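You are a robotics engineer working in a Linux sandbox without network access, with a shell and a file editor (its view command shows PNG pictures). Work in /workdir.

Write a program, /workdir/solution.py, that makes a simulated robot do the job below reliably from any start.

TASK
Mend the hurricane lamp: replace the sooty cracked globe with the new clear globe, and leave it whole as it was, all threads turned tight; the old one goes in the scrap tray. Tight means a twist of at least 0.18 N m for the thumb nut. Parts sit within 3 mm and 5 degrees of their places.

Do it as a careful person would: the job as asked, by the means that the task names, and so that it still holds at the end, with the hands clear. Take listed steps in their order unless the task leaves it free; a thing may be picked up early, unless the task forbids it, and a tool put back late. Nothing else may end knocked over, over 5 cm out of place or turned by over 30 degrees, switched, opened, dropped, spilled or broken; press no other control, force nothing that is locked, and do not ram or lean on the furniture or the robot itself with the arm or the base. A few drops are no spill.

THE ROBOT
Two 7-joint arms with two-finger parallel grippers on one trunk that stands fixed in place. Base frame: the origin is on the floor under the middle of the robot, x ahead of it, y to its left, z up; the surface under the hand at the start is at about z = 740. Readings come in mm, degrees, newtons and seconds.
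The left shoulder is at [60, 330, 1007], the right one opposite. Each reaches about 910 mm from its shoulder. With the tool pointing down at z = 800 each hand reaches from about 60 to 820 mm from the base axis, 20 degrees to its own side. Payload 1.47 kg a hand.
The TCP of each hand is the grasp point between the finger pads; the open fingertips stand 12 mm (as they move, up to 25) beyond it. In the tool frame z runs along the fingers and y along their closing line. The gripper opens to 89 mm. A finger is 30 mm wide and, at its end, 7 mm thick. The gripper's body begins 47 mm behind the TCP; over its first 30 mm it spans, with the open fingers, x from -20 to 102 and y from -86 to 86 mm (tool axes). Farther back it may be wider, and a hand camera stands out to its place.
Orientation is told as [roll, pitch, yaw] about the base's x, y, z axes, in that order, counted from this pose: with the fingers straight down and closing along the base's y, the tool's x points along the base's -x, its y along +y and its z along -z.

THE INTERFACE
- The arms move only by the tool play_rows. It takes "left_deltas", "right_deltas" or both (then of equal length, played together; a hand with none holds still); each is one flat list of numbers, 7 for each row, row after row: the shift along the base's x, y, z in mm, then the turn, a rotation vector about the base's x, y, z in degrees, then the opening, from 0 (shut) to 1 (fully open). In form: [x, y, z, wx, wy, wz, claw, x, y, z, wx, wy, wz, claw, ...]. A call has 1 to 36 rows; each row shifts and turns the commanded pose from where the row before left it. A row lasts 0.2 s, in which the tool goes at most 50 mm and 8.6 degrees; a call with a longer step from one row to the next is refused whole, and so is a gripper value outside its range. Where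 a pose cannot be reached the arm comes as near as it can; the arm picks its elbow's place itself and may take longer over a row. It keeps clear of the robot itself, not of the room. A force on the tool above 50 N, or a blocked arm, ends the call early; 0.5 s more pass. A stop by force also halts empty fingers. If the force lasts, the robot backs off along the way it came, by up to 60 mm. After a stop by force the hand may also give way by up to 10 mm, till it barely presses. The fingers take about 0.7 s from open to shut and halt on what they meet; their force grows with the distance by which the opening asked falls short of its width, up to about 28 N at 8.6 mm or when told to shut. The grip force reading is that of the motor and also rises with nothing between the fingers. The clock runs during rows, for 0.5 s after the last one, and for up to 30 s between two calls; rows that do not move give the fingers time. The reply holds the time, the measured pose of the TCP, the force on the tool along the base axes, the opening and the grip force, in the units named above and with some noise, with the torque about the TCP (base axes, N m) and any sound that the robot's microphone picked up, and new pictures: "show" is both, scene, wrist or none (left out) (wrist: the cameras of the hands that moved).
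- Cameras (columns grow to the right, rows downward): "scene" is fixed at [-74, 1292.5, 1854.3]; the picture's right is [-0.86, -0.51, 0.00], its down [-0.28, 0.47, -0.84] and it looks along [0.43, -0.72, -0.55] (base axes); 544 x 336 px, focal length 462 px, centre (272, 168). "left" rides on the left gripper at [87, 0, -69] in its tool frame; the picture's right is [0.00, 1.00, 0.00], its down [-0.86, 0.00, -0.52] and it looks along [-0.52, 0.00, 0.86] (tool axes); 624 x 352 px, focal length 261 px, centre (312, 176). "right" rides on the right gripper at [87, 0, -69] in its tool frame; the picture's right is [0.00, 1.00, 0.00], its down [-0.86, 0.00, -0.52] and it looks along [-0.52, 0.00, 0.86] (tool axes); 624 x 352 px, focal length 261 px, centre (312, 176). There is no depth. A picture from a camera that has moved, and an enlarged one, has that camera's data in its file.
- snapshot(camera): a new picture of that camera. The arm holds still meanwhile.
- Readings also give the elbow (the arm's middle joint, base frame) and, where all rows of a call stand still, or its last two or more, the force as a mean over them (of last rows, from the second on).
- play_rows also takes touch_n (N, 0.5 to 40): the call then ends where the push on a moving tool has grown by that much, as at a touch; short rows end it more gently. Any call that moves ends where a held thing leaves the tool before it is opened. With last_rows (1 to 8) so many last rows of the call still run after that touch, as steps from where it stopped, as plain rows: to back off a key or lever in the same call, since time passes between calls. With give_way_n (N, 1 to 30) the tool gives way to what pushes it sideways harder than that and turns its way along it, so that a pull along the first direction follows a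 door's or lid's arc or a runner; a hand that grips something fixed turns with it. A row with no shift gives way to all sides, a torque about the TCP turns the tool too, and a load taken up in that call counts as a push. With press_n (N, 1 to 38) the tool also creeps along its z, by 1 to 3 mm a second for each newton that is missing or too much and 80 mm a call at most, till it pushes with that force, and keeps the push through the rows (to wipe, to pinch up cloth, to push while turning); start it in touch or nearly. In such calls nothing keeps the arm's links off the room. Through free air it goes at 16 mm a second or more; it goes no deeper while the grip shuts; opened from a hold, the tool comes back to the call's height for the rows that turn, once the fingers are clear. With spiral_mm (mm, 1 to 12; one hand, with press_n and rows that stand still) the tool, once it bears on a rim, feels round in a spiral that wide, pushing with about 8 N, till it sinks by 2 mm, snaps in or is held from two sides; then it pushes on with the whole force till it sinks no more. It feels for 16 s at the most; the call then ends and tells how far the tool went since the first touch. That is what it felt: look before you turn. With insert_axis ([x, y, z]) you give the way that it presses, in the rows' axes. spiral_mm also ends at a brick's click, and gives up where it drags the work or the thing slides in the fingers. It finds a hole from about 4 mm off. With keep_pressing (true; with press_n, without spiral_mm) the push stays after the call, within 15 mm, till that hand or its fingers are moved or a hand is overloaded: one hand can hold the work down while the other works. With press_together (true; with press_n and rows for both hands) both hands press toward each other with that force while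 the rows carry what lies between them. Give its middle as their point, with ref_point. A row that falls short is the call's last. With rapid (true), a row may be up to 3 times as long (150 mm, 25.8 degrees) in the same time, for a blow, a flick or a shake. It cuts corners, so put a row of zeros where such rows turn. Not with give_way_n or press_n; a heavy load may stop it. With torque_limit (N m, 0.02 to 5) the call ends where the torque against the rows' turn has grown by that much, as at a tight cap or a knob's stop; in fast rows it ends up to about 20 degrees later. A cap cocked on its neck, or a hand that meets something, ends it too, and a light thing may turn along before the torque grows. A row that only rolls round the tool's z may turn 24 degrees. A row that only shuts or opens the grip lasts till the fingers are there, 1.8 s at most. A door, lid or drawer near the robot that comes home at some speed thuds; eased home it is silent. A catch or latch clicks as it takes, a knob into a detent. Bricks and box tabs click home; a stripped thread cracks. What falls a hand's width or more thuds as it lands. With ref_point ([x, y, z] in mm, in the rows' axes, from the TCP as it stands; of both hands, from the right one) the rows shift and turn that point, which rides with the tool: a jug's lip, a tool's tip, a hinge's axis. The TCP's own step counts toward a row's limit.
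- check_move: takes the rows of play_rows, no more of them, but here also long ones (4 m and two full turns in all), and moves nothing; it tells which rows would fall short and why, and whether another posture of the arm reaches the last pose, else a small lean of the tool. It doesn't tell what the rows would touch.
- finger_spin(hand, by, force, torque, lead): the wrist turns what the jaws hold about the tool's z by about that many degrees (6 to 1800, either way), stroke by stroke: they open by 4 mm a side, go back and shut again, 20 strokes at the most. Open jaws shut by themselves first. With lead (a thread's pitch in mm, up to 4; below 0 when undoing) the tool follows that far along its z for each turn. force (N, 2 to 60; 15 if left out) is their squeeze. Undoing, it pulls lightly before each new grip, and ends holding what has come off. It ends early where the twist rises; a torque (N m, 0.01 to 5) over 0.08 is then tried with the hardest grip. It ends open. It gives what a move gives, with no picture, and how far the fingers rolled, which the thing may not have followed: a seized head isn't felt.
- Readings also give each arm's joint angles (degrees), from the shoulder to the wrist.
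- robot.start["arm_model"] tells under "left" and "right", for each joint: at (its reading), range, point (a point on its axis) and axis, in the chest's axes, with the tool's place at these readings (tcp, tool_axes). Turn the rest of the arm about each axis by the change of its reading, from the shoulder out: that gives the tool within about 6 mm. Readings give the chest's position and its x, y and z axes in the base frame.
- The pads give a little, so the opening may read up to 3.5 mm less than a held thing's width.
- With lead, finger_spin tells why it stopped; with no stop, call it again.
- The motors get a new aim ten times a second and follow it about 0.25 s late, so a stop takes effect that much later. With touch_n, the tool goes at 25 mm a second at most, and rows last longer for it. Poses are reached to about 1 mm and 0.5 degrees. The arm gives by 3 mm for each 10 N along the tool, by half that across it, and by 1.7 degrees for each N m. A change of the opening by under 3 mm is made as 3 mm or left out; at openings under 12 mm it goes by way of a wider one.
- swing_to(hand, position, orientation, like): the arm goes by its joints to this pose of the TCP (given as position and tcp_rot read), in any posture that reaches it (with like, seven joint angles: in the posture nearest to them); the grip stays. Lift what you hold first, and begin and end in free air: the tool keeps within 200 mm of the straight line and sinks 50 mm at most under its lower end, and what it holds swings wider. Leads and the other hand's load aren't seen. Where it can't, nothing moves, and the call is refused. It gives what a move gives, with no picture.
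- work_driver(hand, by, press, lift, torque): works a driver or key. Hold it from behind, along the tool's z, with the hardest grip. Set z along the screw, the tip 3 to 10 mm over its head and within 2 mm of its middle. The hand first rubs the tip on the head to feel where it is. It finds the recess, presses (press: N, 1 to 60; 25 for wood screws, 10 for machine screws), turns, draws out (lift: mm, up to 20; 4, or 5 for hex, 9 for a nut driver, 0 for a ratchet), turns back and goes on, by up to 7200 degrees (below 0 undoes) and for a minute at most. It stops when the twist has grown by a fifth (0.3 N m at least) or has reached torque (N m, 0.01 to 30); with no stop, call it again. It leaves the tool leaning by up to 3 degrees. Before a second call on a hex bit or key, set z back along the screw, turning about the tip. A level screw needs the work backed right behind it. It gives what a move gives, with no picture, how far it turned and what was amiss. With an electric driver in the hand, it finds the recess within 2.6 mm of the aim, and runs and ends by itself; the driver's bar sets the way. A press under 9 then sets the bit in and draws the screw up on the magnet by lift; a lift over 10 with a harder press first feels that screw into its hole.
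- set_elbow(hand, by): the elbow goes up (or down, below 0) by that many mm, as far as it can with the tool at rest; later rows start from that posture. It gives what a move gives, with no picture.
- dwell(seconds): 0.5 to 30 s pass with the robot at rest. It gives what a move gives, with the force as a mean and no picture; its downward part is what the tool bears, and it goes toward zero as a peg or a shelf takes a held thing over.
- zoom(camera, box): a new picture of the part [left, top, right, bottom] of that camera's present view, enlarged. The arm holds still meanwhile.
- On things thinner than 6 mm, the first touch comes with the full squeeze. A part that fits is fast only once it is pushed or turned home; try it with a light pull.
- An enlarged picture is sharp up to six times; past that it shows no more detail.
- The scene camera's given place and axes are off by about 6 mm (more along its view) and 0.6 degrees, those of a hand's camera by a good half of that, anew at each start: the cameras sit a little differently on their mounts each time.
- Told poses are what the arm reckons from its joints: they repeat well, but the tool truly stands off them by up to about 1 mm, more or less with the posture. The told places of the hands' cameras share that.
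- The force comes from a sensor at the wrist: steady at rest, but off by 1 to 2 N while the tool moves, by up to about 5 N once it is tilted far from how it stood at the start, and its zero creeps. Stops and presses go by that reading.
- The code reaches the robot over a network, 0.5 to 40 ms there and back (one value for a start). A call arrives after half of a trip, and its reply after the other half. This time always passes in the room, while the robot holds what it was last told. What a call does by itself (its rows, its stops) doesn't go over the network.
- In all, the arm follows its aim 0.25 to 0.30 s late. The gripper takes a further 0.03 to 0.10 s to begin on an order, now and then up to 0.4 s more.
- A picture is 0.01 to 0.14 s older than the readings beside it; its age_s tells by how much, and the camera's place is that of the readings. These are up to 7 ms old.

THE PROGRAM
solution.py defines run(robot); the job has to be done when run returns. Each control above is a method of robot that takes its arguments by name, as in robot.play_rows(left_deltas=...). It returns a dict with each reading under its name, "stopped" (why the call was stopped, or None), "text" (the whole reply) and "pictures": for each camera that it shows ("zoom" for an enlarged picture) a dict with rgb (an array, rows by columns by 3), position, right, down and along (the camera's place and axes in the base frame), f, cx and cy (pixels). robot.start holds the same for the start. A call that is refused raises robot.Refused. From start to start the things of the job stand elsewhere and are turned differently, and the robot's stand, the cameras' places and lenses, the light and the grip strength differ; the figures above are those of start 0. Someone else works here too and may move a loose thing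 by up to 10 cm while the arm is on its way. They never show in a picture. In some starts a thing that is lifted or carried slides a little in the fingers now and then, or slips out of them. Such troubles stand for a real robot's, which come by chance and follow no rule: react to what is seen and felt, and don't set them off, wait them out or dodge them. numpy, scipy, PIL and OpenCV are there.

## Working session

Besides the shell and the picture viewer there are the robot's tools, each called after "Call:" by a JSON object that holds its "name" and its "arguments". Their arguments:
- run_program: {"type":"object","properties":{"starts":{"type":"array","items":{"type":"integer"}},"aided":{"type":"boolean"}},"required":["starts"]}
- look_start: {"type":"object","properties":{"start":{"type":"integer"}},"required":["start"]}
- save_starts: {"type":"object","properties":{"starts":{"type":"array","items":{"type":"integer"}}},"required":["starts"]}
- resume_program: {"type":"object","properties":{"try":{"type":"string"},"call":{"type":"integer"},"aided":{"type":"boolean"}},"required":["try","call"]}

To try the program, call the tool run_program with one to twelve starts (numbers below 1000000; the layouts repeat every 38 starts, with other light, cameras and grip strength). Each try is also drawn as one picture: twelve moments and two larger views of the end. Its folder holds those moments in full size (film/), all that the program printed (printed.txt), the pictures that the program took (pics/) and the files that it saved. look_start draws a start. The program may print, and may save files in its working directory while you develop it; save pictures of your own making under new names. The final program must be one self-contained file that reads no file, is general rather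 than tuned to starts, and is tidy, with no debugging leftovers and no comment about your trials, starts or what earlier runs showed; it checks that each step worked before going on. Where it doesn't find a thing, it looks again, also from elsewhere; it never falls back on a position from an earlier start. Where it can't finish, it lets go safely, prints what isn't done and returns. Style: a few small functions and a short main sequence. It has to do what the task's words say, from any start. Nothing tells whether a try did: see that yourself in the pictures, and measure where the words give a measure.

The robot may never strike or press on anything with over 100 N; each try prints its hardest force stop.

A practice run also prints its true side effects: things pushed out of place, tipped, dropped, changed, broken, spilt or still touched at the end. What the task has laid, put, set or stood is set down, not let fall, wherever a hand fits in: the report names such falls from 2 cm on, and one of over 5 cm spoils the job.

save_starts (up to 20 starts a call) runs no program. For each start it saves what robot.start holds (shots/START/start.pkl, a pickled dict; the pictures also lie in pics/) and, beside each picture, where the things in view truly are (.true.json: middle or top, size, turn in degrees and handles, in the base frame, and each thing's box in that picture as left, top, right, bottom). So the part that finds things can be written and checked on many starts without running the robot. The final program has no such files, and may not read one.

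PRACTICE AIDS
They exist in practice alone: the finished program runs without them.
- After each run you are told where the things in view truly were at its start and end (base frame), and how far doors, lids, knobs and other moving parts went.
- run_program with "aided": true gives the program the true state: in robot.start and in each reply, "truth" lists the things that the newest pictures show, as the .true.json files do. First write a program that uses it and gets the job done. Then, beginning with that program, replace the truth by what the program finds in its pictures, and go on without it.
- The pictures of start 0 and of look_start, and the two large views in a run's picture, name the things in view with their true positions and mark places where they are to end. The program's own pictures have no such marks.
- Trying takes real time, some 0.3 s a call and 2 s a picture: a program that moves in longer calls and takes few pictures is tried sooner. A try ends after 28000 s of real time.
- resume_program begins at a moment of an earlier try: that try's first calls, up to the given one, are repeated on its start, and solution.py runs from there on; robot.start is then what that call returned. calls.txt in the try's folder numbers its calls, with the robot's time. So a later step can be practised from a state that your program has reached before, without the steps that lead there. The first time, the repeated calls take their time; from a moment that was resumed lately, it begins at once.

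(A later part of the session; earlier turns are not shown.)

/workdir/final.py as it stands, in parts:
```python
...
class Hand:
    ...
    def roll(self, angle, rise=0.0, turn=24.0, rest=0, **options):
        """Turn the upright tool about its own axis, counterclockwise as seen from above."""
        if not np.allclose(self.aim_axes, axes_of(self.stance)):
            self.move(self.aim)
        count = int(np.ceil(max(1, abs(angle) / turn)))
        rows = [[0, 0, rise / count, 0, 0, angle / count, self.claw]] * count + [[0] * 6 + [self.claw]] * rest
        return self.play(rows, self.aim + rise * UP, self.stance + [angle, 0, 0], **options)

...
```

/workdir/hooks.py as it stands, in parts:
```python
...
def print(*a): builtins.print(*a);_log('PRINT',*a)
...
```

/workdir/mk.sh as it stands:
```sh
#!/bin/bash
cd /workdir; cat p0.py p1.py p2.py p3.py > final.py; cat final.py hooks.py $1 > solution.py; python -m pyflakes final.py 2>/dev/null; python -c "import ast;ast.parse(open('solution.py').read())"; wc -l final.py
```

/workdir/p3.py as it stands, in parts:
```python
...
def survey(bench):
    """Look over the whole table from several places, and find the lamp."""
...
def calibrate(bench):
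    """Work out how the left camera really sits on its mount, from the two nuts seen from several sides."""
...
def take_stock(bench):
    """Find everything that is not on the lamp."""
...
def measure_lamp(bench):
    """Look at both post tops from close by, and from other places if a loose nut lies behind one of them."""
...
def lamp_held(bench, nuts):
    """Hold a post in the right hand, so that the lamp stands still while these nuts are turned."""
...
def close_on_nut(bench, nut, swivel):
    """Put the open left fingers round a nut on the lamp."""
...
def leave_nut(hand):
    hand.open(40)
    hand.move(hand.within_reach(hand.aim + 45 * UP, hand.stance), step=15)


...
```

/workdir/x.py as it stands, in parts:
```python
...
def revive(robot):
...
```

Call:
{"name": "run_program", "arguments": {"starts": [1024,1036,1037,1038,1039,1040,1041,1042,1043,1044,1060,1061], "aided": true}}

```text
start 1024: the program ran to its end; ended at 900 s after 563 calls; force stops 0; side effects: none; picture: runs/072_start1024/film.png
truly, at the start (base frame, mm): lamp tank middle [611.0, 227.0, 831.0], turned -135.0 degrees; clear globe middle [545.0, -8.0, 795.0], turned -21.0 degrees; lamp crown middle [611.0, 227.0, 934.0], turned -135.0 degrees; thumb nut middle [659.0, 275.0, 918.0], turned -135.0 degrees; thumb nut middle [563.0, 179.0, 918.0], turned -135.0 degrees; sooty cracked globe middle [611.0, 227.0, 851.0], turned -135.0 degrees; scrap tray top [696.0, -58.0, 744.0], turned -87.0 degrees
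truly, at the end (base frame, mm): lamp tank middle [618.0, 227.0, 831.0], turned -138.0 degrees; clear globe middle [619.0, 227.0, 851.0], turned 17.0 degrees; lamp crown middle [618.0, 227.0, 934.0], turned -138.0 degrees; thumb nut middle [668.0, 273.0, 918.0], turned -6.0 degrees; thumb nut middle [567.0, 181.0, 918.0], turned -17.0 degrees; sooty cracked globe middle [697.0, -57.0, 799.0], turned -173.0 degrees; perch ring middle [615.0, 570.0, 746.0], turned -90.0 degrees
The lamp is mended.

start 1036: the program ran to its end; ended at 888 s after 557 calls; force stops 0; side effects: none; picture: runs/072_start1036/film.png
truly, at the start (base frame, mm): lamp tank middle [671.0, 213.0, 831.0], turned -107.0 degrees; clear globe middle [569.0, 36.0, 795.0], turned 75.0 degrees; lamp crown middle [671.0, 213.0, 934.0], turned -107.0 degrees; thumb nut middle [691.0, 279.0, 918.0], turned -107.0 degrees; thumb nut middle [652.0, 148.0, 918.0], turned -107.0 degrees; sooty cracked globe middle [671.0, 213.0, 851.0], turned -107.0 degrees; scrap tray top [785.0, 2.0, 744.0], turned -81.0 degrees
truly, at the end (base frame, mm): lamp tank middle [686.0, 204.0, 831.0], turned -122.0 degrees; clear globe middle [685.0, 203.0, 851.0], turned 116.0 degrees; lamp crown middle [686.0, 203.0, 934.0], turned -122.0 degrees; thumb nut middle [722.0, 261.0, 918.0], turned 25.0 degrees; thumb nut middle [649.0, 146.0, 918.0], turned 137.0 degrees; sooty cracked globe middle [785.0, 2.0, 799.0], turned -179.0 degrees
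The lamp is mended.

start 1037: the program ran to its end; ended at 951 s after 592 calls; force stops 0; side effects: none; picture: runs/072_start1037/film.png
truly, at the start (base frame, mm): lamp tank middle [644.0, 119.0, 831.0], turned -114.0 degrees; clear globe middle [637.0, -75.0, 795.0], turned 126.0 degrees; lamp crown middle [644.0, 119.0, 934.0], turned -114.0 degrees; thumb nut middle [672.0, 181.0, 918.0], turned -114.0 degrees; thumb nut middle [616.0, 57.0, 918.0], turned -114.0 degrees; sooty cracked globe middle [644.0, 119.0, 851.0], turned -114.0 degrees; scrap tray top [788.0, -123.0, 744.0], turned -87.0 degrees
truly, at the end (base frame, mm): lamp tank middle [647.0, 116.0, 831.0], turned -116.0 degrees; clear globe middle [646.0, 115.0, 851.0], turned 87.0 degrees; lamp crown middle [647.0, 116.0, 934.0], turned -116.0 degrees; thumb nut middle [677.0, 177.0, 918.0], turned 24.0 degrees; thumb nut middle [617.0, 54.0, 918.0], turned 20.0 degrees; sooty cracked globe middle [793.0, -127.0, 799.0], turned -132.0 degrees
start nut: the thumb nut is not where it was
The lamp is mended.

start 1038: the program ran to its end; ended at 891 s after 563 calls; force stops 0; side effects: none; picture: runs/072_start1038/film.png
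truly, at the start (base frame, mm): lamp tank middle [583.0, 227.0, 831.0], turned -63.0 degrees; clear globe middle [445.0, 11.0, 795.0], turned 164.0 degrees; lamp crown middle [583.0, 227.0, 934.0], turned -63.0 degrees; thumb nut middle [552.0, 287.0, 918.0], turned -63.0 degrees; thumb nut middle [613.0, 166.0, 918.0], turned -63.0 degrees; sooty cracked globe middle [583.0, 227.0, 851.0], turned -63.0 degrees; scrap tray top [658.0, -18.0, 744.0], turned 66.0 degrees; scrap tray middle [658.0, -18.0, 752.0], turned 66.0 degrees
truly, at the end (base frame, mm): lamp tank middle [580.0, 230.0, 831.0], turned -63.0 degrees; clear globe middle [580.0, 230.0, 851.0], turned 178.0 degrees; lamp crown middle [579.0, 230.0, 934.0], turned -64.0 degrees; thumb nut middle [549.0, 291.0, 918.0], turned 88.0 degrees; thumb nut middle [610.0, 169.0, 918.0], turned 68.0 degrees; sooty cracked globe middle [660.0, -20.0, 799.0], turned -75.0 degrees; scrap tray top [658.0, -18.0, 744.0], turned 66.0 degrees; perch ring middle [615.0, 570.0, 746.0], turned -90.0 degrees
The lamp is mended.

start 1039: the program ran to its end; ended at 883 s after 558 calls; force stops 0; side effects: none; picture: runs/072_start1039/film.png
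truly, at the start (base frame, mm): lamp tank middle [573.0, 140.0, 831.0], turned -88.0 degrees; clear globe middle [514.0, -69.0, 795.0], turned -61.0 degrees; lamp crown middle [573.0, 140.0, 934.0], turned -88.0 degrees; thumb nut middle [571.0, 208.0, 918.0], turned -88.0 degrees; thumb nut middle [575.0, 72.0, 918.0], turned -88.0 degrees; sooty cracked globe middle [573.0, 140.0, 851.0], turned -88.0 degrees; scrap tray top [678.0, -47.0, 744.0], turned -99.0 degrees
truly, at the end (base frame, mm): lamp tank middle [579.0, 130.0, 831.0], turned -89.0 degrees; clear globe middle [579.0, 130.0, 851.0], turned -65.0 degrees; lamp crown middle [579.0, 130.0, 934.0], turned -89.0 degrees; thumb nut middle [578.0, 198.0, 918.0], turned 34.0 degrees; thumb nut middle [579.0, 62.0, 918.0], turned 62.0 degrees; sooty cracked globe middle [680.0, -48.0, 799.0], turned -65.0 degrees; perch ring middle [615.0, 520.0, 746.0], turned -90.0 degrees
The lamp is mended.

start 1040: the program ran to its end; ended at 888 s after 557 calls; force stops 0; side effects: none; picture: runs/072_start1040/film.png
truly, at the start (base frame, mm): lamp tank middle [554.0, 176.0, 831.0], turned -6.0 degrees; clear globe middle [551.0, 26.0, 795.0], turned -34.0 degrees; lamp crown middle [554.0, 176.0, 934.0], turned -6.0 degrees; thumb nut middle [486.0, 183.0, 918.0], turned -6.0 degrees; thumb nut middle [621.0, 169.0, 918.0], turned -6.0 degrees; sooty cracked globe middle [554.0, 176.0, 851.0], turned -6.0 degrees; scrap tray top [716.0, -25.0, 744.0], turned -66.0 degrees
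truly, at the end (base frame, mm): lamp tank middle [551.0, 178.0, 831.0], turned -7.0 degrees; clear globe middle [552.0, 179.0, 851.0], turned -21.0 degrees; lamp crown middle [550.0, 178.0, 934.0], turned -7.0 degrees; thumb nut middle [483.0, 186.0, 918.0], turned 129.0 degrees; thumb nut middle [618.0, 170.0, 918.0], turned 113.0 degrees; perch ring middle [615.0, 570.0, 746.0], turned -90.0 degrees
The lamp is mended.

start 1041: the program ran to its end; ended at 918 s after 581 calls; force stops 0; side effects: none; picture: runs/072_start1041/film.png
truly, at the start (base frame, mm): lamp tank middle [599.0, 216.0, 831.0], turned -29.0 degrees; clear globe middle [579.0, -23.0, 795.0], turned -86.0 degrees; lamp crown middle [599.0, 216.0, 934.0], turned -29.0 degrees; thumb nut middle [540.0, 249.0, 918.0], turned -29.0 degrees; thumb nut middle [658.0, 183.0, 918.0], turned -29.0 degrees; sooty cracked globe middle [599.0, 216.0, 851.0], turned -29.0 degrees; scrap tray top [742.0, 4.0, 744.0], turned 15.0 degrees
truly, at the end (base frame, mm): lamp tank middle [596.0, 220.0, 831.0], turned -28.0 degrees; clear globe middle [596.0, 222.0, 851.0], turned -59.0 degrees; lamp crown middle [596.0, 221.0, 934.0], turned -28.0 degrees; thumb nut middle [536.0, 252.0, 918.0], turned 128.0 degrees; thumb nut middle [656.0, 189.0, 918.0], turned 121.0 degrees; sooty cracked globe middle [745.0, 4.0, 799.0], turned -40.0 degrees; scrap tray top [742.0, 4.0, 744.0], turned 15.0 degrees
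The lamp is mended.

start 1042: the program ran to its end; ended at 936 s after 595 calls; force stops 0; side effects: none; picture: runs/072_start1042/film.png
truly, at the start (base frame, mm): lamp tank middle [553.0, 185.0, 831.0], turned -63.0 degrees; clear globe middle [763.0, 126.0, 795.0], turned -142.0 degrees; lamp crown middle [553.0, 185.0, 934.0], turned -63.0 degrees; thumb nut middle [522.0, 246.0, 918.0], turned -63.0 degrees; thumb nut middle [584.0, 125.0, 918.0], turned -63.0 degrees; sooty cracked globe middle [553.0, 185.0, 851.0], turned -63.0 degrees; scrap tray top [727.0, -50.0, 744.0], turned -67.0 degrees
truly, at the end (base frame, mm): lamp tank middle [554.0, 180.0, 831.0], turned -62.0 degrees; clear globe middle [554.0, 180.0, 851.0], turned -152.0 degrees; lamp crown middle [554.0, 180.0, 934.0], turned -62.0 degrees; thumb nut middle [522.0, 240.0, 918.0], turned 98.0 degrees; thumb nut middle [586.0, 120.0, 918.0], turned 75.0 degrees; sooty cracked globe middle [726.0, -50.0, 799.0], turned -65.0 degrees; scrap tray top [727.0, -50.0, 744.0], turned -67.0 degrees
start nut: the thumb nut is not where it was
The lamp is mended.

start 1043: the program ran to its end; ended at 983 s after 596 calls; force stops 0; side effects: none; picture: runs/072_start1043/film.png
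truly, at the start (base frame, mm): lamp tank middle [704.0, 209.0, 831.0], turned -132.0 degrees; clear globe middle [492.0, 81.0, 795.0], turned -61.0 degrees; lamp crown middle [704.0, 209.0, 934.0], turned -132.0 degrees; thumb nut middle [749.0, 259.0, 918.0], turned -132.0 degrees; thumb nut middle [658.0, 158.0, 918.0], turned -132.0 degrees; sooty cracked globe middle [704.0, 209.0, 851.0], turned -132.0 degrees; scrap tray top [415.0, -109.0, 744.0], turned 80.0 degrees; scrap tray middle [415.0, -109.0, 752.0], turned 80.0 degrees
truly, at the end (base frame, mm): lamp tank middle [705.0, 213.0, 831.0], turned -138.0 degrees; clear globe middle [706.0, 214.0, 851.0], turned -30.0 degrees; lamp crown middle [705.0, 213.0, 934.0], turned -138.0 degrees; thumb nut middle [756.0, 258.0, 918.0], turned 24.0 degrees; thumb nut middle [654.0, 168.0, 918.0], turned -5.0 degrees; sooty cracked globe middle [416.0, -109.0, 799.0], turned 170.0 degrees; scrap tray top [415.0, -109.0, 744.0], turned 80.0 degrees; perch ring middle [615.0, 520.0, 746.0], turned -90.0 degrees
start nut: an outline is not clear in the picture
The lamp is mended.

start 1044: the program ran to its end; ended at 950 s after 593 calls; force stops 0; side effects: none; picture: runs/072_start1044/film.png
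truly, at the start (base frame, mm): lamp tank middle [572.0, 145.0, 831.0], turned -88.0 degrees; clear globe middle [534.0, -19.0, 795.0], turned 135.0 degrees; lamp crown middle [572.0, 145.0, 934.0], turned -88.0 degrees; thumb nut middle [571.0, 213.0, 918.0], turned -88.0 degrees; thumb nut middle [574.0, 77.0, 918.0], turned -88.0 degrees; sooty cracked globe middle [572.0, 145.0, 851.0], turned -88.0 degrees; scrap tray top [767.0, -90.0, 744.0], turned 169.0 degrees
truly, at the end (base frame, mm): lamp tank middle [568.0, 143.0, 831.0], turned -81.0 degrees; clear globe middle [567.0, 143.0, 851.0], turned 142.0 degrees; lamp crown middle [568.0, 143.0, 934.0], turned -80.0 degrees; thumb nut middle [557.0, 210.0, 918.0], turned 34.0 degrees; thumb nut middle [579.0, 76.0, 918.0], turned 66.0 degrees; sooty cracked globe middle [772.0, -94.0, 799.0], turned -127.0 degrees; scrap tray top [767.0, -90.0, 744.0], turned 169.0 degrees
scrap old globe: the old globe slipped out of the fingers
The lamp is mended.

start 1060: the program ran to its end; ended at 872 s after 539 calls; force stops 0; side effects: none; picture: runs/072_start1060/film.png
truly, at the start (base frame, mm): lamp tank middle [417.0, 201.0, 831.0], turned -44.0 degrees; clear globe middle [383.0, 39.0, 795.0], turned -93.0 degrees; lamp crown middle [417.0, 201.0, 934.0], turned -44.0 degrees; thumb nut middle [368.0, 248.0, 918.0], turned -44.0 degrees; thumb nut middle [466.0, 154.0, 918.0], turned -44.0 degrees; sooty cracked globe middle [417.0, 201.0, 851.0], turned -44.0 degrees; scrap tray top [604.0, -49.0, 744.0], turned -74.0 degrees; scrap tray middle [604.0, -49.0, 752.0], turned -74.0 degrees
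truly, at the end (base frame, mm): lamp tank middle [420.0, 201.0, 831.0], turned -41.0 degrees; clear globe middle [421.0, 202.0, 851.0], turned -69.0 degrees; lamp crown middle [420.0, 201.0, 934.0], turned -41.0 degrees; thumb nut middle [369.0, 246.0, 918.0], turned 81.0 degrees; thumb nut middle [471.0, 157.0, 918.0], turned 116.0 degrees; sooty cracked globe middle [607.0, -60.0, 799.0], turned -57.0 degrees; scrap tray top [604.0, -49.0, 744.0], turned -74.0 degrees
The lamp is mended.

start 1061: the program ran to its end; ended at 958 s after 599 calls; force stops 0; side effects: none; picture: runs/072_start1061/film.png
truly, at the start (base frame, mm): lamp tank middle [543.0, 188.0, 831.0], turned -53.0 degrees; clear globe middle [416.0, -38.0, 795.0], turned -11.0 degrees; lamp crown middle [543.0, 188.0, 934.0], turned -53.0 degrees; thumb nut middle [501.0, 242.0, 918.0], turned -53.0 degrees; thumb nut middle [584.0, 134.0, 918.0], turned -53.0 degrees; sooty cracked globe middle [543.0, 188.0, 851.0], turned -53.0 degrees; scrap tray top [658.0, -76.0, 744.0], turned -50.0 degrees; scrap tray middle [658.0, -76.0, 752.0], turned -50.0 degrees
truly, at the end (base frame, mm): lamp tank middle [546.0, 188.0, 831.0], turned -48.0 degrees; clear globe middle [547.0, 188.0, 851.0], turned 18.0 degrees; lamp crown middle [546.0, 188.0, 934.0], turned -48.0 degrees; thumb nut middle [501.0, 239.0, 918.0], turned 81.0 degrees; thumb nut middle [591.0, 137.0, 918.0], turned -177.0 degrees; sooty cracked globe middle [658.0, -77.0, 799.0], turned -64.0 degrees; scrap tray top [658.0, -76.0, 744.0], turned -50.0 degrees
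start nut: the thumb nut is not where it was
The lamp is mended.
```

```bash
cd /workdir; cp final.py solution.py; md5sum solution.py; grep -n -i -E 'truth|pickle|open\(.*["'"'"']|debug|TODO|start [0-9]' solution.py
```

```text
0093d2ea59b138613f2c93f30547575b  solution.py
```

Call:
{"name": "run_program", "arguments": {"starts": [2000,2001,2002,2003,2004,2005,2006,2007,2008,2009,2010,2011]}}

```text
start 2000: the program ran to its end; ended at 954 s after 600 calls; force stops 0; side effects: none; picture: runs/073_start2000/film.png
truly, at the start (base frame, mm): lamp tank middle [629.0, 234.0, 831.0], turned -95.0 degrees; clear globe middle [474.0, -10.0, 795.0], turned 179.0 degrees; lamp crown middle [629.0, 234.0, 934.0], turned -95.0 degrees; thumb nut middle [636.0, 301.0, 918.0], turned -95.0 degrees; thumb nut middle [623.0, 166.0, 918.0], turned -95.0 degrees; sooty cracked globe middle [629.0, 234.0, 851.0], turned -95.0 degrees; scrap tray top [795.0, -49.0, 744.0], turned 67.0 degrees
truly, at the end (base frame, mm): lamp tank middle [641.0, 226.0, 831.0], turned -109.0 degrees; clear globe middle [640.0, 225.0, 851.0], turned 153.0 degrees; lamp crown middle [641.0, 225.0, 934.0], turned -109.0 degrees; thumb nut middle [663.0, 290.0, 918.0], turned 30.0 degrees; thumb nut middle [619.0, 161.0, 918.0], turned 8.0 degrees; sooty cracked globe middle [795.0, -51.0, 799.0], turned -52.0 degrees
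fit new globe: the new globe is not where it was
The lamp is mended.

start 2001: the program ran to its end; ended at 875 s after 551 calls; force stops 0; side effects: none; picture: runs/073_start2001/film.png
truly, at the start (base frame, mm): lamp tank middle [480.0, 140.0, 831.0], turned -90.0 degrees; clear globe middle [541.0, -38.0, 795.0], turned 52.0 degrees; lamp crown middle [480.0, 140.0, 934.0], turned -90.0 degrees; thumb nut middle [480.0, 208.0, 918.0], turned -90.0 degrees; thumb nut middle [481.0, 72.0, 918.0], turned -90.0 degrees; sooty cracked globe middle [480.0, 140.0, 851.0], turned -90.0 degrees; scrap tray top [690.0, 44.0, 744.0], turned 7.0 degrees
truly, at the end (base frame, mm): lamp tank middle [481.0, 141.0, 831.0], turned -89.0 degrees; clear globe middle [481.0, 140.0, 851.0], turned 39.0 degrees; lamp crown middle [480.0, 141.0, 934.0], turned -89.0 degrees; thumb nut middle [480.0, 209.0, 918.0], turned 27.0 degrees; thumb nut middle [481.0, 73.0, 918.0], turned 57.0 degrees; sooty cracked globe middle [688.0, 43.0, 799.0], turned -63.0 degrees; perch ring middle [615.0, 570.0, 746.0], turned -90.0 degrees
The lamp is mended.

start 2002: the program ran to its end; ended at 905 s after 559 calls; force stops 0; side effects: none; picture: runs/073_start2002/film.png
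truly, at the start (base frame, mm): lamp tank middle [588.0, 301.0, 831.0], turned -114.0 degrees; clear globe middle [547.0, -67.0, 795.0], turned 11.0 degrees; lamp crown middle [588.0, 301.0, 934.0], turned -114.0 degrees; thumb nut middle [615.0, 363.0, 918.0], turned -114.0 degrees; thumb nut middle [561.0, 238.0, 918.0], turned -114.0 degrees; sooty cracked globe middle [588.0, 301.0, 851.0], turned -114.0 degrees; scrap tray top [749.0, -53.0, 744.0], turned -93.0 degrees
truly, at the end (base frame, mm): lamp tank middle [586.0, 296.0, 831.0], turned -114.0 degrees; clear globe middle [585.0, 295.0, 851.0], turned 74.0 degrees; lamp crown middle [585.0, 296.0, 934.0], turned -114.0 degrees; thumb nut middle [614.0, 358.0, 918.0], turned 3.0 degrees; thumb nut middle [558.0, 234.0, 918.0], turned 37.0 degrees; sooty cracked globe middle [749.0, -41.0, 799.0], turned 172.0 degrees
The lamp is mended.

start 2003: the program ran to its end; ended at 1001 s after 605 calls; force stops 0; side effects: none; picture: runs/073_start2003/film.png
truly, at the start (base frame, mm): lamp tank middle [671.0, 66.0, 831.0], turned -113.0 degrees; clear globe middle [469.0, -129.0, 795.0], turned 170.0 degrees; lamp crown middle [671.0, 66.0, 934.0], turned -113.0 degrees; thumb nut middle [698.0, 129.0, 918.0], turned -113.0 degrees; thumb nut middle [645.0, 3.0, 918.0], turned -113.0 degrees; sooty cracked globe middle [671.0, 66.0, 851.0], turned -113.0 degrees; scrap tray top [699.0, -142.0, 744.0], turned -104.0 degrees
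truly, at the end (base frame, mm): lamp tank middle [669.0, 70.0, 831.0], turned -112.0 degrees; clear globe middle [668.0, 69.0, 851.0], turned 150.0 degrees; lamp crown middle [669.0, 70.0, 934.0], turned -112.0 degrees; thumb nut middle [694.0, 133.0, 918.0], turned 32.0 degrees; thumb nut middle [643.0, 6.0, 918.0], turned 14.0 degrees; sooty cracked globe middle [701.0, -143.0, 799.0], turned -60.0 degrees; perch ring middle [565.0, 470.0, 746.0], turned -90.0 degrees
scrap old globe: the old globe slipped out of the fingers
The lamp is mended.

start 2004: the program ran to its end; ended at 973 s after 591 calls; force stops 0; side effects: none; picture: runs/073_start2004/film.png
truly, at the start (base frame, mm): lamp tank middle [672.0, 84.0, 831.0], turned -106.0 degrees; clear globe middle [551.0, -98.0, 795.0], turned 152.0 degrees; lamp crown middle [672.0, 84.0, 934.0], turned -106.0 degrees; thumb nut middle [691.0, 149.0, 918.0], turned -106.0 degrees; thumb nut middle [653.0, 19.0, 918.0], turned -106.0 degrees; sooty cracked globe middle [672.0, 84.0, 851.0], turned -106.0 degrees; scrap tray top [754.0, -172.0, 744.0], turned -91.0 degrees
truly, at the end (base frame, mm): lamp tank middle [675.0, 81.0, 831.0], turned -106.0 degrees; clear globe middle [676.0, 80.0, 851.0], turned 130.0 degrees; lamp crown middle [675.0, 81.0, 934.0], turned -106.0 degrees; thumb nut middle [694.0, 146.0, 918.0], turned 34.0 degrees; thumb nut middle [656.0, 16.0, 918.0], turned 20.0 degrees; sooty cracked globe middle [758.0, -178.0, 799.0], turned -135.0 degrees
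The lamp is mended.

start 2005: the program ran to its end; ended at 933 s after 597 calls; force stops 0; side effects: none; picture: runs/073_start2005/film.png
truly, at the start (base frame, mm): lamp tank middle [590.0, 159.0, 831.0], turned -114.0 degrees; clear globe middle [350.0, -17.0, 795.0], turned -41.0 degrees; lamp crown middle [590.0, 159.0, 934.0], turned -114.0 degrees; thumb nut middle [618.0, 221.0, 918.0], turned -114.0 degrees; thumb nut middle [562.0, 97.0, 918.0], turned -114.0 degrees; sooty cracked globe middle [590.0, 159.0, 851.0], turned -114.0 degrees; scrap tray top [656.0, -37.0, 744.0], turned -83.0 degrees
truly, at the end (base frame, mm): lamp tank middle [596.0, 160.0, 831.0], turned -114.0 degrees; clear globe middle [596.0, 161.0, 851.0], turned 28.0 degrees; lamp crown middle [596.0, 160.0, 934.0], turned -114.0 degrees; thumb nut middle [623.0, 223.0, 918.0], turned 121.0 degrees; thumb nut middle [569.0, 98.0, 918.0], turned 67.0 degrees; sooty cracked globe middle [655.0, -37.0, 799.0], turned -175.0 degrees; perch ring middle [565.0, 570.0, 746.0], turned -90.0 degrees
start nut: the thumb nut is not where it was
The lamp is mended.

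start 2006: the program ran to its end; ended at 880 s after 566 calls; force stops 0; side effects: none; picture: runs/073_start2006/film.png
truly, at the start (base frame, mm): lamp tank middle [654.0, 287.0, 831.0], turned -96.0 degrees; clear globe middle [510.0, 26.0, 795.0], turned -105.0 degrees; lamp crown middle [654.0, 287.0, 934.0], turned -96.0 degrees; thumb nut middle [660.0, 354.0, 918.0], turned -96.0 degrees; thumb nut middle [647.0, 219.0, 918.0], turned -96.0 degrees; sooty cracked globe middle [654.0, 287.0, 851.0], turned -96.0 degrees; scrap tray top [731.0, 23.0, 744.0], turned -83.0 degrees
truly, at the end (base frame, mm): lamp tank middle [658.0, 283.0, 831.0], turned -94.0 degrees; clear globe middle [658.0, 284.0, 851.0], turned -130.0 degrees; lamp crown middle [658.0, 283.0, 934.0], turned -94.0 degrees; thumb nut middle [663.0, 351.0, 918.0], turned 48.0 degrees; thumb nut middle [653.0, 215.0, 918.0], turned 40.0 degrees; sooty cracked globe middle [732.0, 21.0, 799.0], turned -58.0 degrees; scrap tray top [731.0, 23.0, 744.0], turned -83.0 degrees
The lamp is mended.

start 2007: the program ran to its end; ended at 943 s after 577 calls; force stops 0; side effects: none; picture: runs/073_start2007/film.png
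truly, at the start (base frame, mm): lamp tank middle [597.0, 44.0, 831.0], turned -96.0 degrees; clear globe middle [378.0, -46.0, 795.0], turned 136.0 degrees; lamp crown middle [597.0, 44.0, 934.0], turned -96.0 degrees; thumb nut middle [604.0, 112.0, 918.0], turned -96.0 degrees; thumb nut middle [590.0, -23.0, 918.0], turned -96.0 degrees; sooty cracked globe middle [597.0, 44.0, 851.0], turned -96.0 degrees; scrap tray top [623.0, -166.0, 744.0], turned -70.0 degrees; scrap tray middle [623.0, -166.0, 752.0], turned -70.0 degrees
truly, at the end (base frame, mm): lamp tank middle [597.0, 44.0, 831.0], turned -96.0 degrees; clear globe middle [596.0, 44.0, 851.0], turned 127.0 degrees; lamp crown middle [596.0, 44.0, 934.0], turned -96.0 degrees; thumb nut middle [604.0, 112.0, 918.0], turned 25.0 degrees; thumb nut middle [589.0, -23.0, 918.0], turned 59.0 degrees; sooty cracked globe middle [630.0, -164.0, 799.0], turned -123.0 degrees; scrap tray top [623.0, -166.0, 744.0], turned -70.0 degrees; perch ring middle [565.0, 420.0, 746.0], turned -90.0 degrees; feeder dish middle [555.0, 660.0, 800.0], turned -90.0 degrees
The lamp is mended.

start 2008: the program ran to its end; ended at 901 s after 591 calls; force stops 0; side effects: none; picture: runs/073_start2008/film.png
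truly, at the start (base frame, mm): lamp tank middle [559.0, 273.0, 831.0], turned -85.0 degrees; clear globe middle [606.0, 121.0, 795.0], turned -77.0 degrees; lamp crown middle [559.0, 273.0, 934.0], turned -85.0 degrees; thumb nut middle [553.0, 341.0, 918.0], turned -85.0 degrees; thumb nut middle [565.0, 205.0, 918.0], turned -85.0 degrees; sooty cracked globe middle [559.0, 273.0, 851.0], turned -85.0 degrees; scrap tray top [794.0, 56.0, 744.0], turned -103.0 degrees
truly, at the end (base frame, mm): lamp tank middle [562.0, 263.0, 831.0], turned -83.0 degrees; clear globe middle [560.0, 262.0, 851.0], turned -95.0 degrees; lamp crown middle [562.0, 263.0, 934.0], turned -83.0 degrees; thumb nut middle [553.0, 330.0, 918.0], turned 61.0 degrees; thumb nut middle [570.0, 196.0, 918.0], turned 29.0 degrees; sooty cracked globe middle [796.0, 53.0, 799.0], turned -43.0 degrees; scrap tray top [794.0, 56.0, 744.0], turned -103.0 degrees
The lamp is mended.

start 2009: the program ran to its end; ended at 1029 s after 652 calls; force stops 0; side effects: none; picture: runs/073_start2009/film.png
truly, at the start (base frame, mm): lamp tank middle [647.0, 290.0, 831.0], turned -52.0 degrees; clear globe middle [421.0, 67.0, 795.0], turned 79.0 degrees; lamp crown middle [647.0, 290.0, 934.0], turned -52.0 degrees; thumb nut middle [605.0, 343.0, 918.0], turned -52.0 degrees; thumb nut middle [689.0, 236.0, 918.0], turned -52.0 degrees; sooty cracked globe middle [647.0, 290.0, 851.0], turned -52.0 degrees; scrap tray top [654.0, 25.0, 744.0], turned -1.0 degrees
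truly, at the end (base frame, mm): lamp tank middle [650.0, 295.0, 831.0], turned -44.0 degrees; clear globe middle [650.0, 296.0, 851.0], turned 112.0 degrees; lamp crown middle [650.0, 295.0, 934.0], turned -44.0 degrees; thumb nut middle [602.0, 343.0, 918.0], turned 48.0 degrees; thumb nut middle [699.0, 248.0, 918.0], turned 89.0 degrees; sooty cracked globe middle [652.0, 38.0, 799.0], turned -72.0 degrees; perch ring middle [565.0, 620.0, 746.0], turned -90.0 degrees
remove nut: the thumb nut slipped out of the fingers
start nut: the thumb nut is not where it was
The lamp is mended.

start 2010: the program ran to its end; ended at 924 s after 573 calls; force stops 0; side effects: none; picture: runs/073_start2010/film.png
truly, at the start (base frame, mm): lamp tank middle [417.0, 201.0, 831.0], turned -44.0 degrees; clear globe middle [383.0, 39.0, 795.0], turned -93.0 degrees; lamp crown middle [417.0, 201.0, 934.0], turned -44.0 degrees; thumb nut middle [368.0, 248.0, 918.0], turned -44.0 degrees; thumb nut middle [466.0, 154.0, 918.0], turned -44.0 degrees; sooty cracked globe middle [417.0, 201.0, 851.0], turned -44.0 degrees; scrap tray top [604.0, -49.0, 744.0], turned -74.0 degrees; scrap tray middle [604.0, -49.0, 752.0], turned -74.0 degrees
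truly, at the end (base frame, mm): lamp tank middle [420.0, 207.0, 831.0], turned -38.0 degrees; clear globe middle [420.0, 206.0, 851.0], turned -69.0 degrees; lamp crown middle [420.0, 207.0, 934.0], turned -38.0 degrees; thumb nut middle [366.0, 249.0, 918.0], turned 82.0 degrees; thumb nut middle [473.0, 166.0, 918.0], turned 99.0 degrees; sooty cracked globe middle [605.0, -51.0, 799.0], turned -53.0 degrees; scrap tray top [604.0, -49.0, 744.0], turned -74.0 degrees
start nut: the thumb nut is not where it was
The lamp is mended.

start 2011: the program ran to its end; ended at 875 s after 560 calls; force stops 0; side effects: none; picture: runs/073_start2011/film.png
truly, at the start (base frame, mm): lamp tank middle [543.0, 188.0, 831.0], turned -53.0 degrees; clear globe middle [416.0, -38.0, 795.0], turned -11.0 degrees; lamp crown middle [543.0, 188.0, 934.0], turned -53.0 degrees; thumb nut middle [501.0, 242.0, 918.0], turned -53.0 degrees; thumb nut middle [584.0, 134.0, 918.0], turned -53.0 degrees; sooty cracked globe middle [543.0, 188.0, 851.0], turned -53.0 degrees; scrap tray top [658.0, -76.0, 744.0], turned -50.0 degrees
truly, at the end (base frame, mm): lamp tank middle [541.0, 192.0, 831.0], turned -50.0 degrees; clear globe middle [540.0, 193.0, 851.0], turned 19.0 degrees; lamp crown middle [540.0, 192.0, 934.0], turned -50.0 degrees; thumb nut middle [496.0, 244.0, 918.0], turned 84.0 degrees; thumb nut middle [585.0, 141.0, 918.0], turned 76.0 degrees; sooty cracked globe middle [659.0, -73.0, 799.0], turned -67.0 degrees; scrap tray top [658.0, -76.0, 744.0], turned -50.0 degrees
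The lamp is mended.
```

```bash
cd /workdir; ls -t *.py | head -30 | tr '\n' ' '; grep -l -i 'break' e*.py x*.py 2>/dev/null; for f in $(ls -t e[0-9]*.py | head -3); do echo "## $f"; head -c 1800 $f; done; tail -12 runs/073_start2005/calls.txt;  tail -12 runs/073_start2009/calls.txt
```

```text
solution.py p3_v8.py p2_v8.py p1_v8.py p0_v8.py final.py p3.py p1.py p0.py mem.py d1023.py nsv.py final_new.py x.py e2.py p3_v7.py p2_v7.py p1_v7.py p0_v7.py e3.py p2.py mock.py m3.py f5.py f4.py m2.py p3_v6.py p2_v6.py p1_v6.py p0_v6.py ## e2.py

@experiment
def run(robot):
    b=from_run(robot,'063_start193',74,['crown','new','n0','n1']);h=b.left;h.open(62)
    measure_lamp(b);travel(b,h,at(b.crown.foot,HIGH),h.stance)
    h.creep(grip_point(b.crown,b.crown.foot,h.stance));h.grasp(b.crown)
    h.roll(50,turn=4);h.open(62);h.move(h.aim+60*UP);park(b,h)
## e3.py

_find=TANK.find;_n=[0]
def _tf(*a):
    _n[0]+=1;r=_find(*a)
    return (r[0],r[1],0.0) if _n[0]<3 else r
TANK.find=_tf
def turn_nut(*a,**k): raise Setback('forced')
## e1.py

@experiment
def run(robot):
    key=round(robot.start['time_s'],1);name,k=min(RUNS.items(),key=lambda e:abs(e[0]-key))[1]
    b=from_run(robot,name,k,['old']);h=b.left;h.open(60)
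    def drop(g):
        h.load=None;h.claw=1;robot.play_rows(left_deltas=[0,0,0,0,0,0,1.0]);h.read(robot.dwell(seconds=3));g.lost=True
    _,st,en=plan_carry(b,[h],b.old,b.old.foot)
    pinpoint(b,h,b.old,st);pick(b,h,b.old,st,70)
    g=gate(b,h,st,b.tray.foot);h.move(h.aim+0.62*(g-h.aim),step=15);drop(b.old)
    survey(b);take_stock(b)
    if not persist(b,scrap_old_globe): return
    _,st,en=plan_carry(b,[h],b.new,b.seat(b.new))
    pinpoint(b,h,b.new,st);pick(b,h,b.new,st,12)
    g=gate(b,h,en,b.new.foot);travel(b,h,g,en);h.move(g+0.35*(h.carrying_to(b.seat(b.new)+70*UP,en)-g));drop(b.new)
    survey(b);take_stock(b)
    print(persist(b,fit_new_globe))
RUNS={364.4: ('040_start114', 23), 370.2: ('040_start118', 23), 379.0: ('040_start123', 23), 375.1: ('038_start99', 25), 362.9: ('038_start100', 23), 376.6: ('040_start124', 25)}
586 915.2 s swing_to
587 916.2 s play_rows
588 917.9 s play_rows
589 921.2 s play_rows
590 924.1 s swing_to
591 925.2 s play_rows
592 928.1 s play_rows
593 928.2 s snapshot
594 928.2 s zoom
595 929.7 s play_rows
596 932.7 s play_rows
597 933.4 s swing_to
641 1011.6 s swing_to
642 1012.7 s play_rows
643 1014.3 s play_rows
644 1016.6 s play_rows
645 1019.7 s swing_to
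646 1020.8 s play_rows
647 1023.6 s play_rows
648 1023.6 s snapshot
649 1023.6 s zoom
650 1025.1 s play_rows
651 1027.9 s play_rows
652 1028.7 s swing_to
```

```bash
cd /workdir; cat > e4.py <<'E'

@experiment
def run(robot):
    b,_=revive(robot);h=b.left
    b.old.fitted,b.new.fitted=False,True
    survey(b);calibrate(b);take_stock(b)
    for nut in b.nuts:
        measure_lamp(b)
        with lamp_held(b,[nut]):
            close_on_nut(b,nut,-30);tw=[]
            for _ in range(22):
                h.roll(3,rest=1);tw.append(round(float(h.idle_twist-h.twist),2))
            print('undo twist',tw)
            leave_nut(h)
E
cat exp.py e4.py > x.py; ./mk.sh x.py
```

```text
1479 final.py
```

Call:
{"name": "resume_program", "arguments": {"try": "073_start2005", "call": 597}}

```text
start 2005: the program ran to its end; ended at 1122 s after 141 calls; force stops 0; side effects: none; picture: runs/074_start2005/film.png
truly, at the start (base frame, mm): lamp tank middle [590.0, 159.0, 831.0], turned -114.0 degrees; clear globe middle [350.0, -17.0, 795.0], turned -41.0 degrees; lamp crown middle [590.0, 159.0, 934.0], turned -114.0 degrees; thumb nut middle [618.0, 221.0, 918.0], turned -114.0 degrees; thumb nut middle [562.0, 97.0, 918.0], turned -114.0 degrees; sooty cracked globe middle [590.0, 159.0, 851.0], turned -114.0 degrees; scrap tray top [656.0, -37.0, 744.0], turned -83.0 degrees
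truly, at the end (base frame, mm): lamp tank middle [592.0, 162.0, 831.0], turned -110.0 degrees; clear globe middle [592.0, 164.0, 851.0], turned 32.0 degrees; lamp crown middle [592.0, 163.0, 934.0], turned -111.0 degrees; thumb nut middle [615.0, 226.0, 919.0], turned -175.0 degrees; thumb nut middle [568.0, 99.0, 918.0], turned 121.0 degrees; sooty cracked globe middle [655.0, -37.0, 799.0], turned -175.0 degrees; perch ring middle [565.0, 570.0, 746.0], turned -90.0 degrees
undo twist [0.18, 0.29, 0.22, 0.29, 0.25, 0.12, 0.09, 0.1, 0.06, 0.09, 0.04, 0.04, 0.03, 0.03, 0.04, 0.04, 0.04, 0.01, 0.03, 0.03, 0.02, 0.03]
undo twist [-0.02, 0.09, 0.23, 0.4, 0.39, 0.42, 0.4, 0.33, 0.17, 0.08, 0.19, 0.24, 0.0, 0.0, 0.03, 0.04, 0.04, 0.03, 0.02, 0.03, 0.02, 0.02]
```

Call:
{"name": "resume_program", "arguments": {"try": "073_start2009", "call": 652}}

```text
start 2009: the program ran to its end; ended at 1216 s after 142 calls; force stops 0; side effects: none; picture: runs/075_start2009/film.png
truly, at the start (base frame, mm): lamp tank middle [647.0, 290.0, 831.0], turned -52.0 degrees; clear globe middle [421.0, 67.0, 795.0], turned 79.0 degrees; lamp crown middle [647.0, 290.0, 934.0], turned -52.0 degrees; thumb nut middle [605.0, 343.0, 918.0], turned -52.0 degrees; thumb nut middle [689.0, 236.0, 918.0], turned -52.0 degrees; sooty cracked globe middle [647.0, 290.0, 851.0], turned -52.0 degrees; scrap tray top [654.0, 25.0, 744.0], turned -1.0 degrees
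truly, at the end (base frame, mm): lamp tank middle [651.0, 295.0, 831.0], turned -44.0 degrees; clear globe middle [651.0, 295.0, 851.0], turned 112.0 degrees; lamp crown middle [652.0, 295.0, 934.0], turned -44.0 degrees; thumb nut middle [602.0, 342.0, 918.0], turned 104.0 degrees; thumb nut middle [701.0, 248.0, 919.0], turned 141.0 degrees; sooty cracked globe middle [652.0, 38.0, 799.0], turned -72.0 degrees; perch ring middle [565.0, 620.0, 746.0], turned -90.0 degrees
undo twist [0.06, 0.0, -0.04, 0.09, 0.23, 0.22, 0.16, 0.21, 0.14, 0.03, 0.1, 0.05, 0.0, 0.04, 0.03, 0.02, 0.0, 0.01, 0.02, 0.03, 0.02, -0.01]
undo twist [-0.05, -0.2, 0.19, 0.34, 0.38, 0.17, 0.23, 0.26, 0.16, 0.19, 0.11, 0.05, 0.05, 0.08, 0.06, 0.02, 0.04, 0.02, 0.03, 0.03, -0.03, -0.02]
```

```bash
cd /workdir; cp final.py solution.py; md5sum solution.py
```

```text
0093d2ea59b138613f2c93f30547575b  solution.py
```

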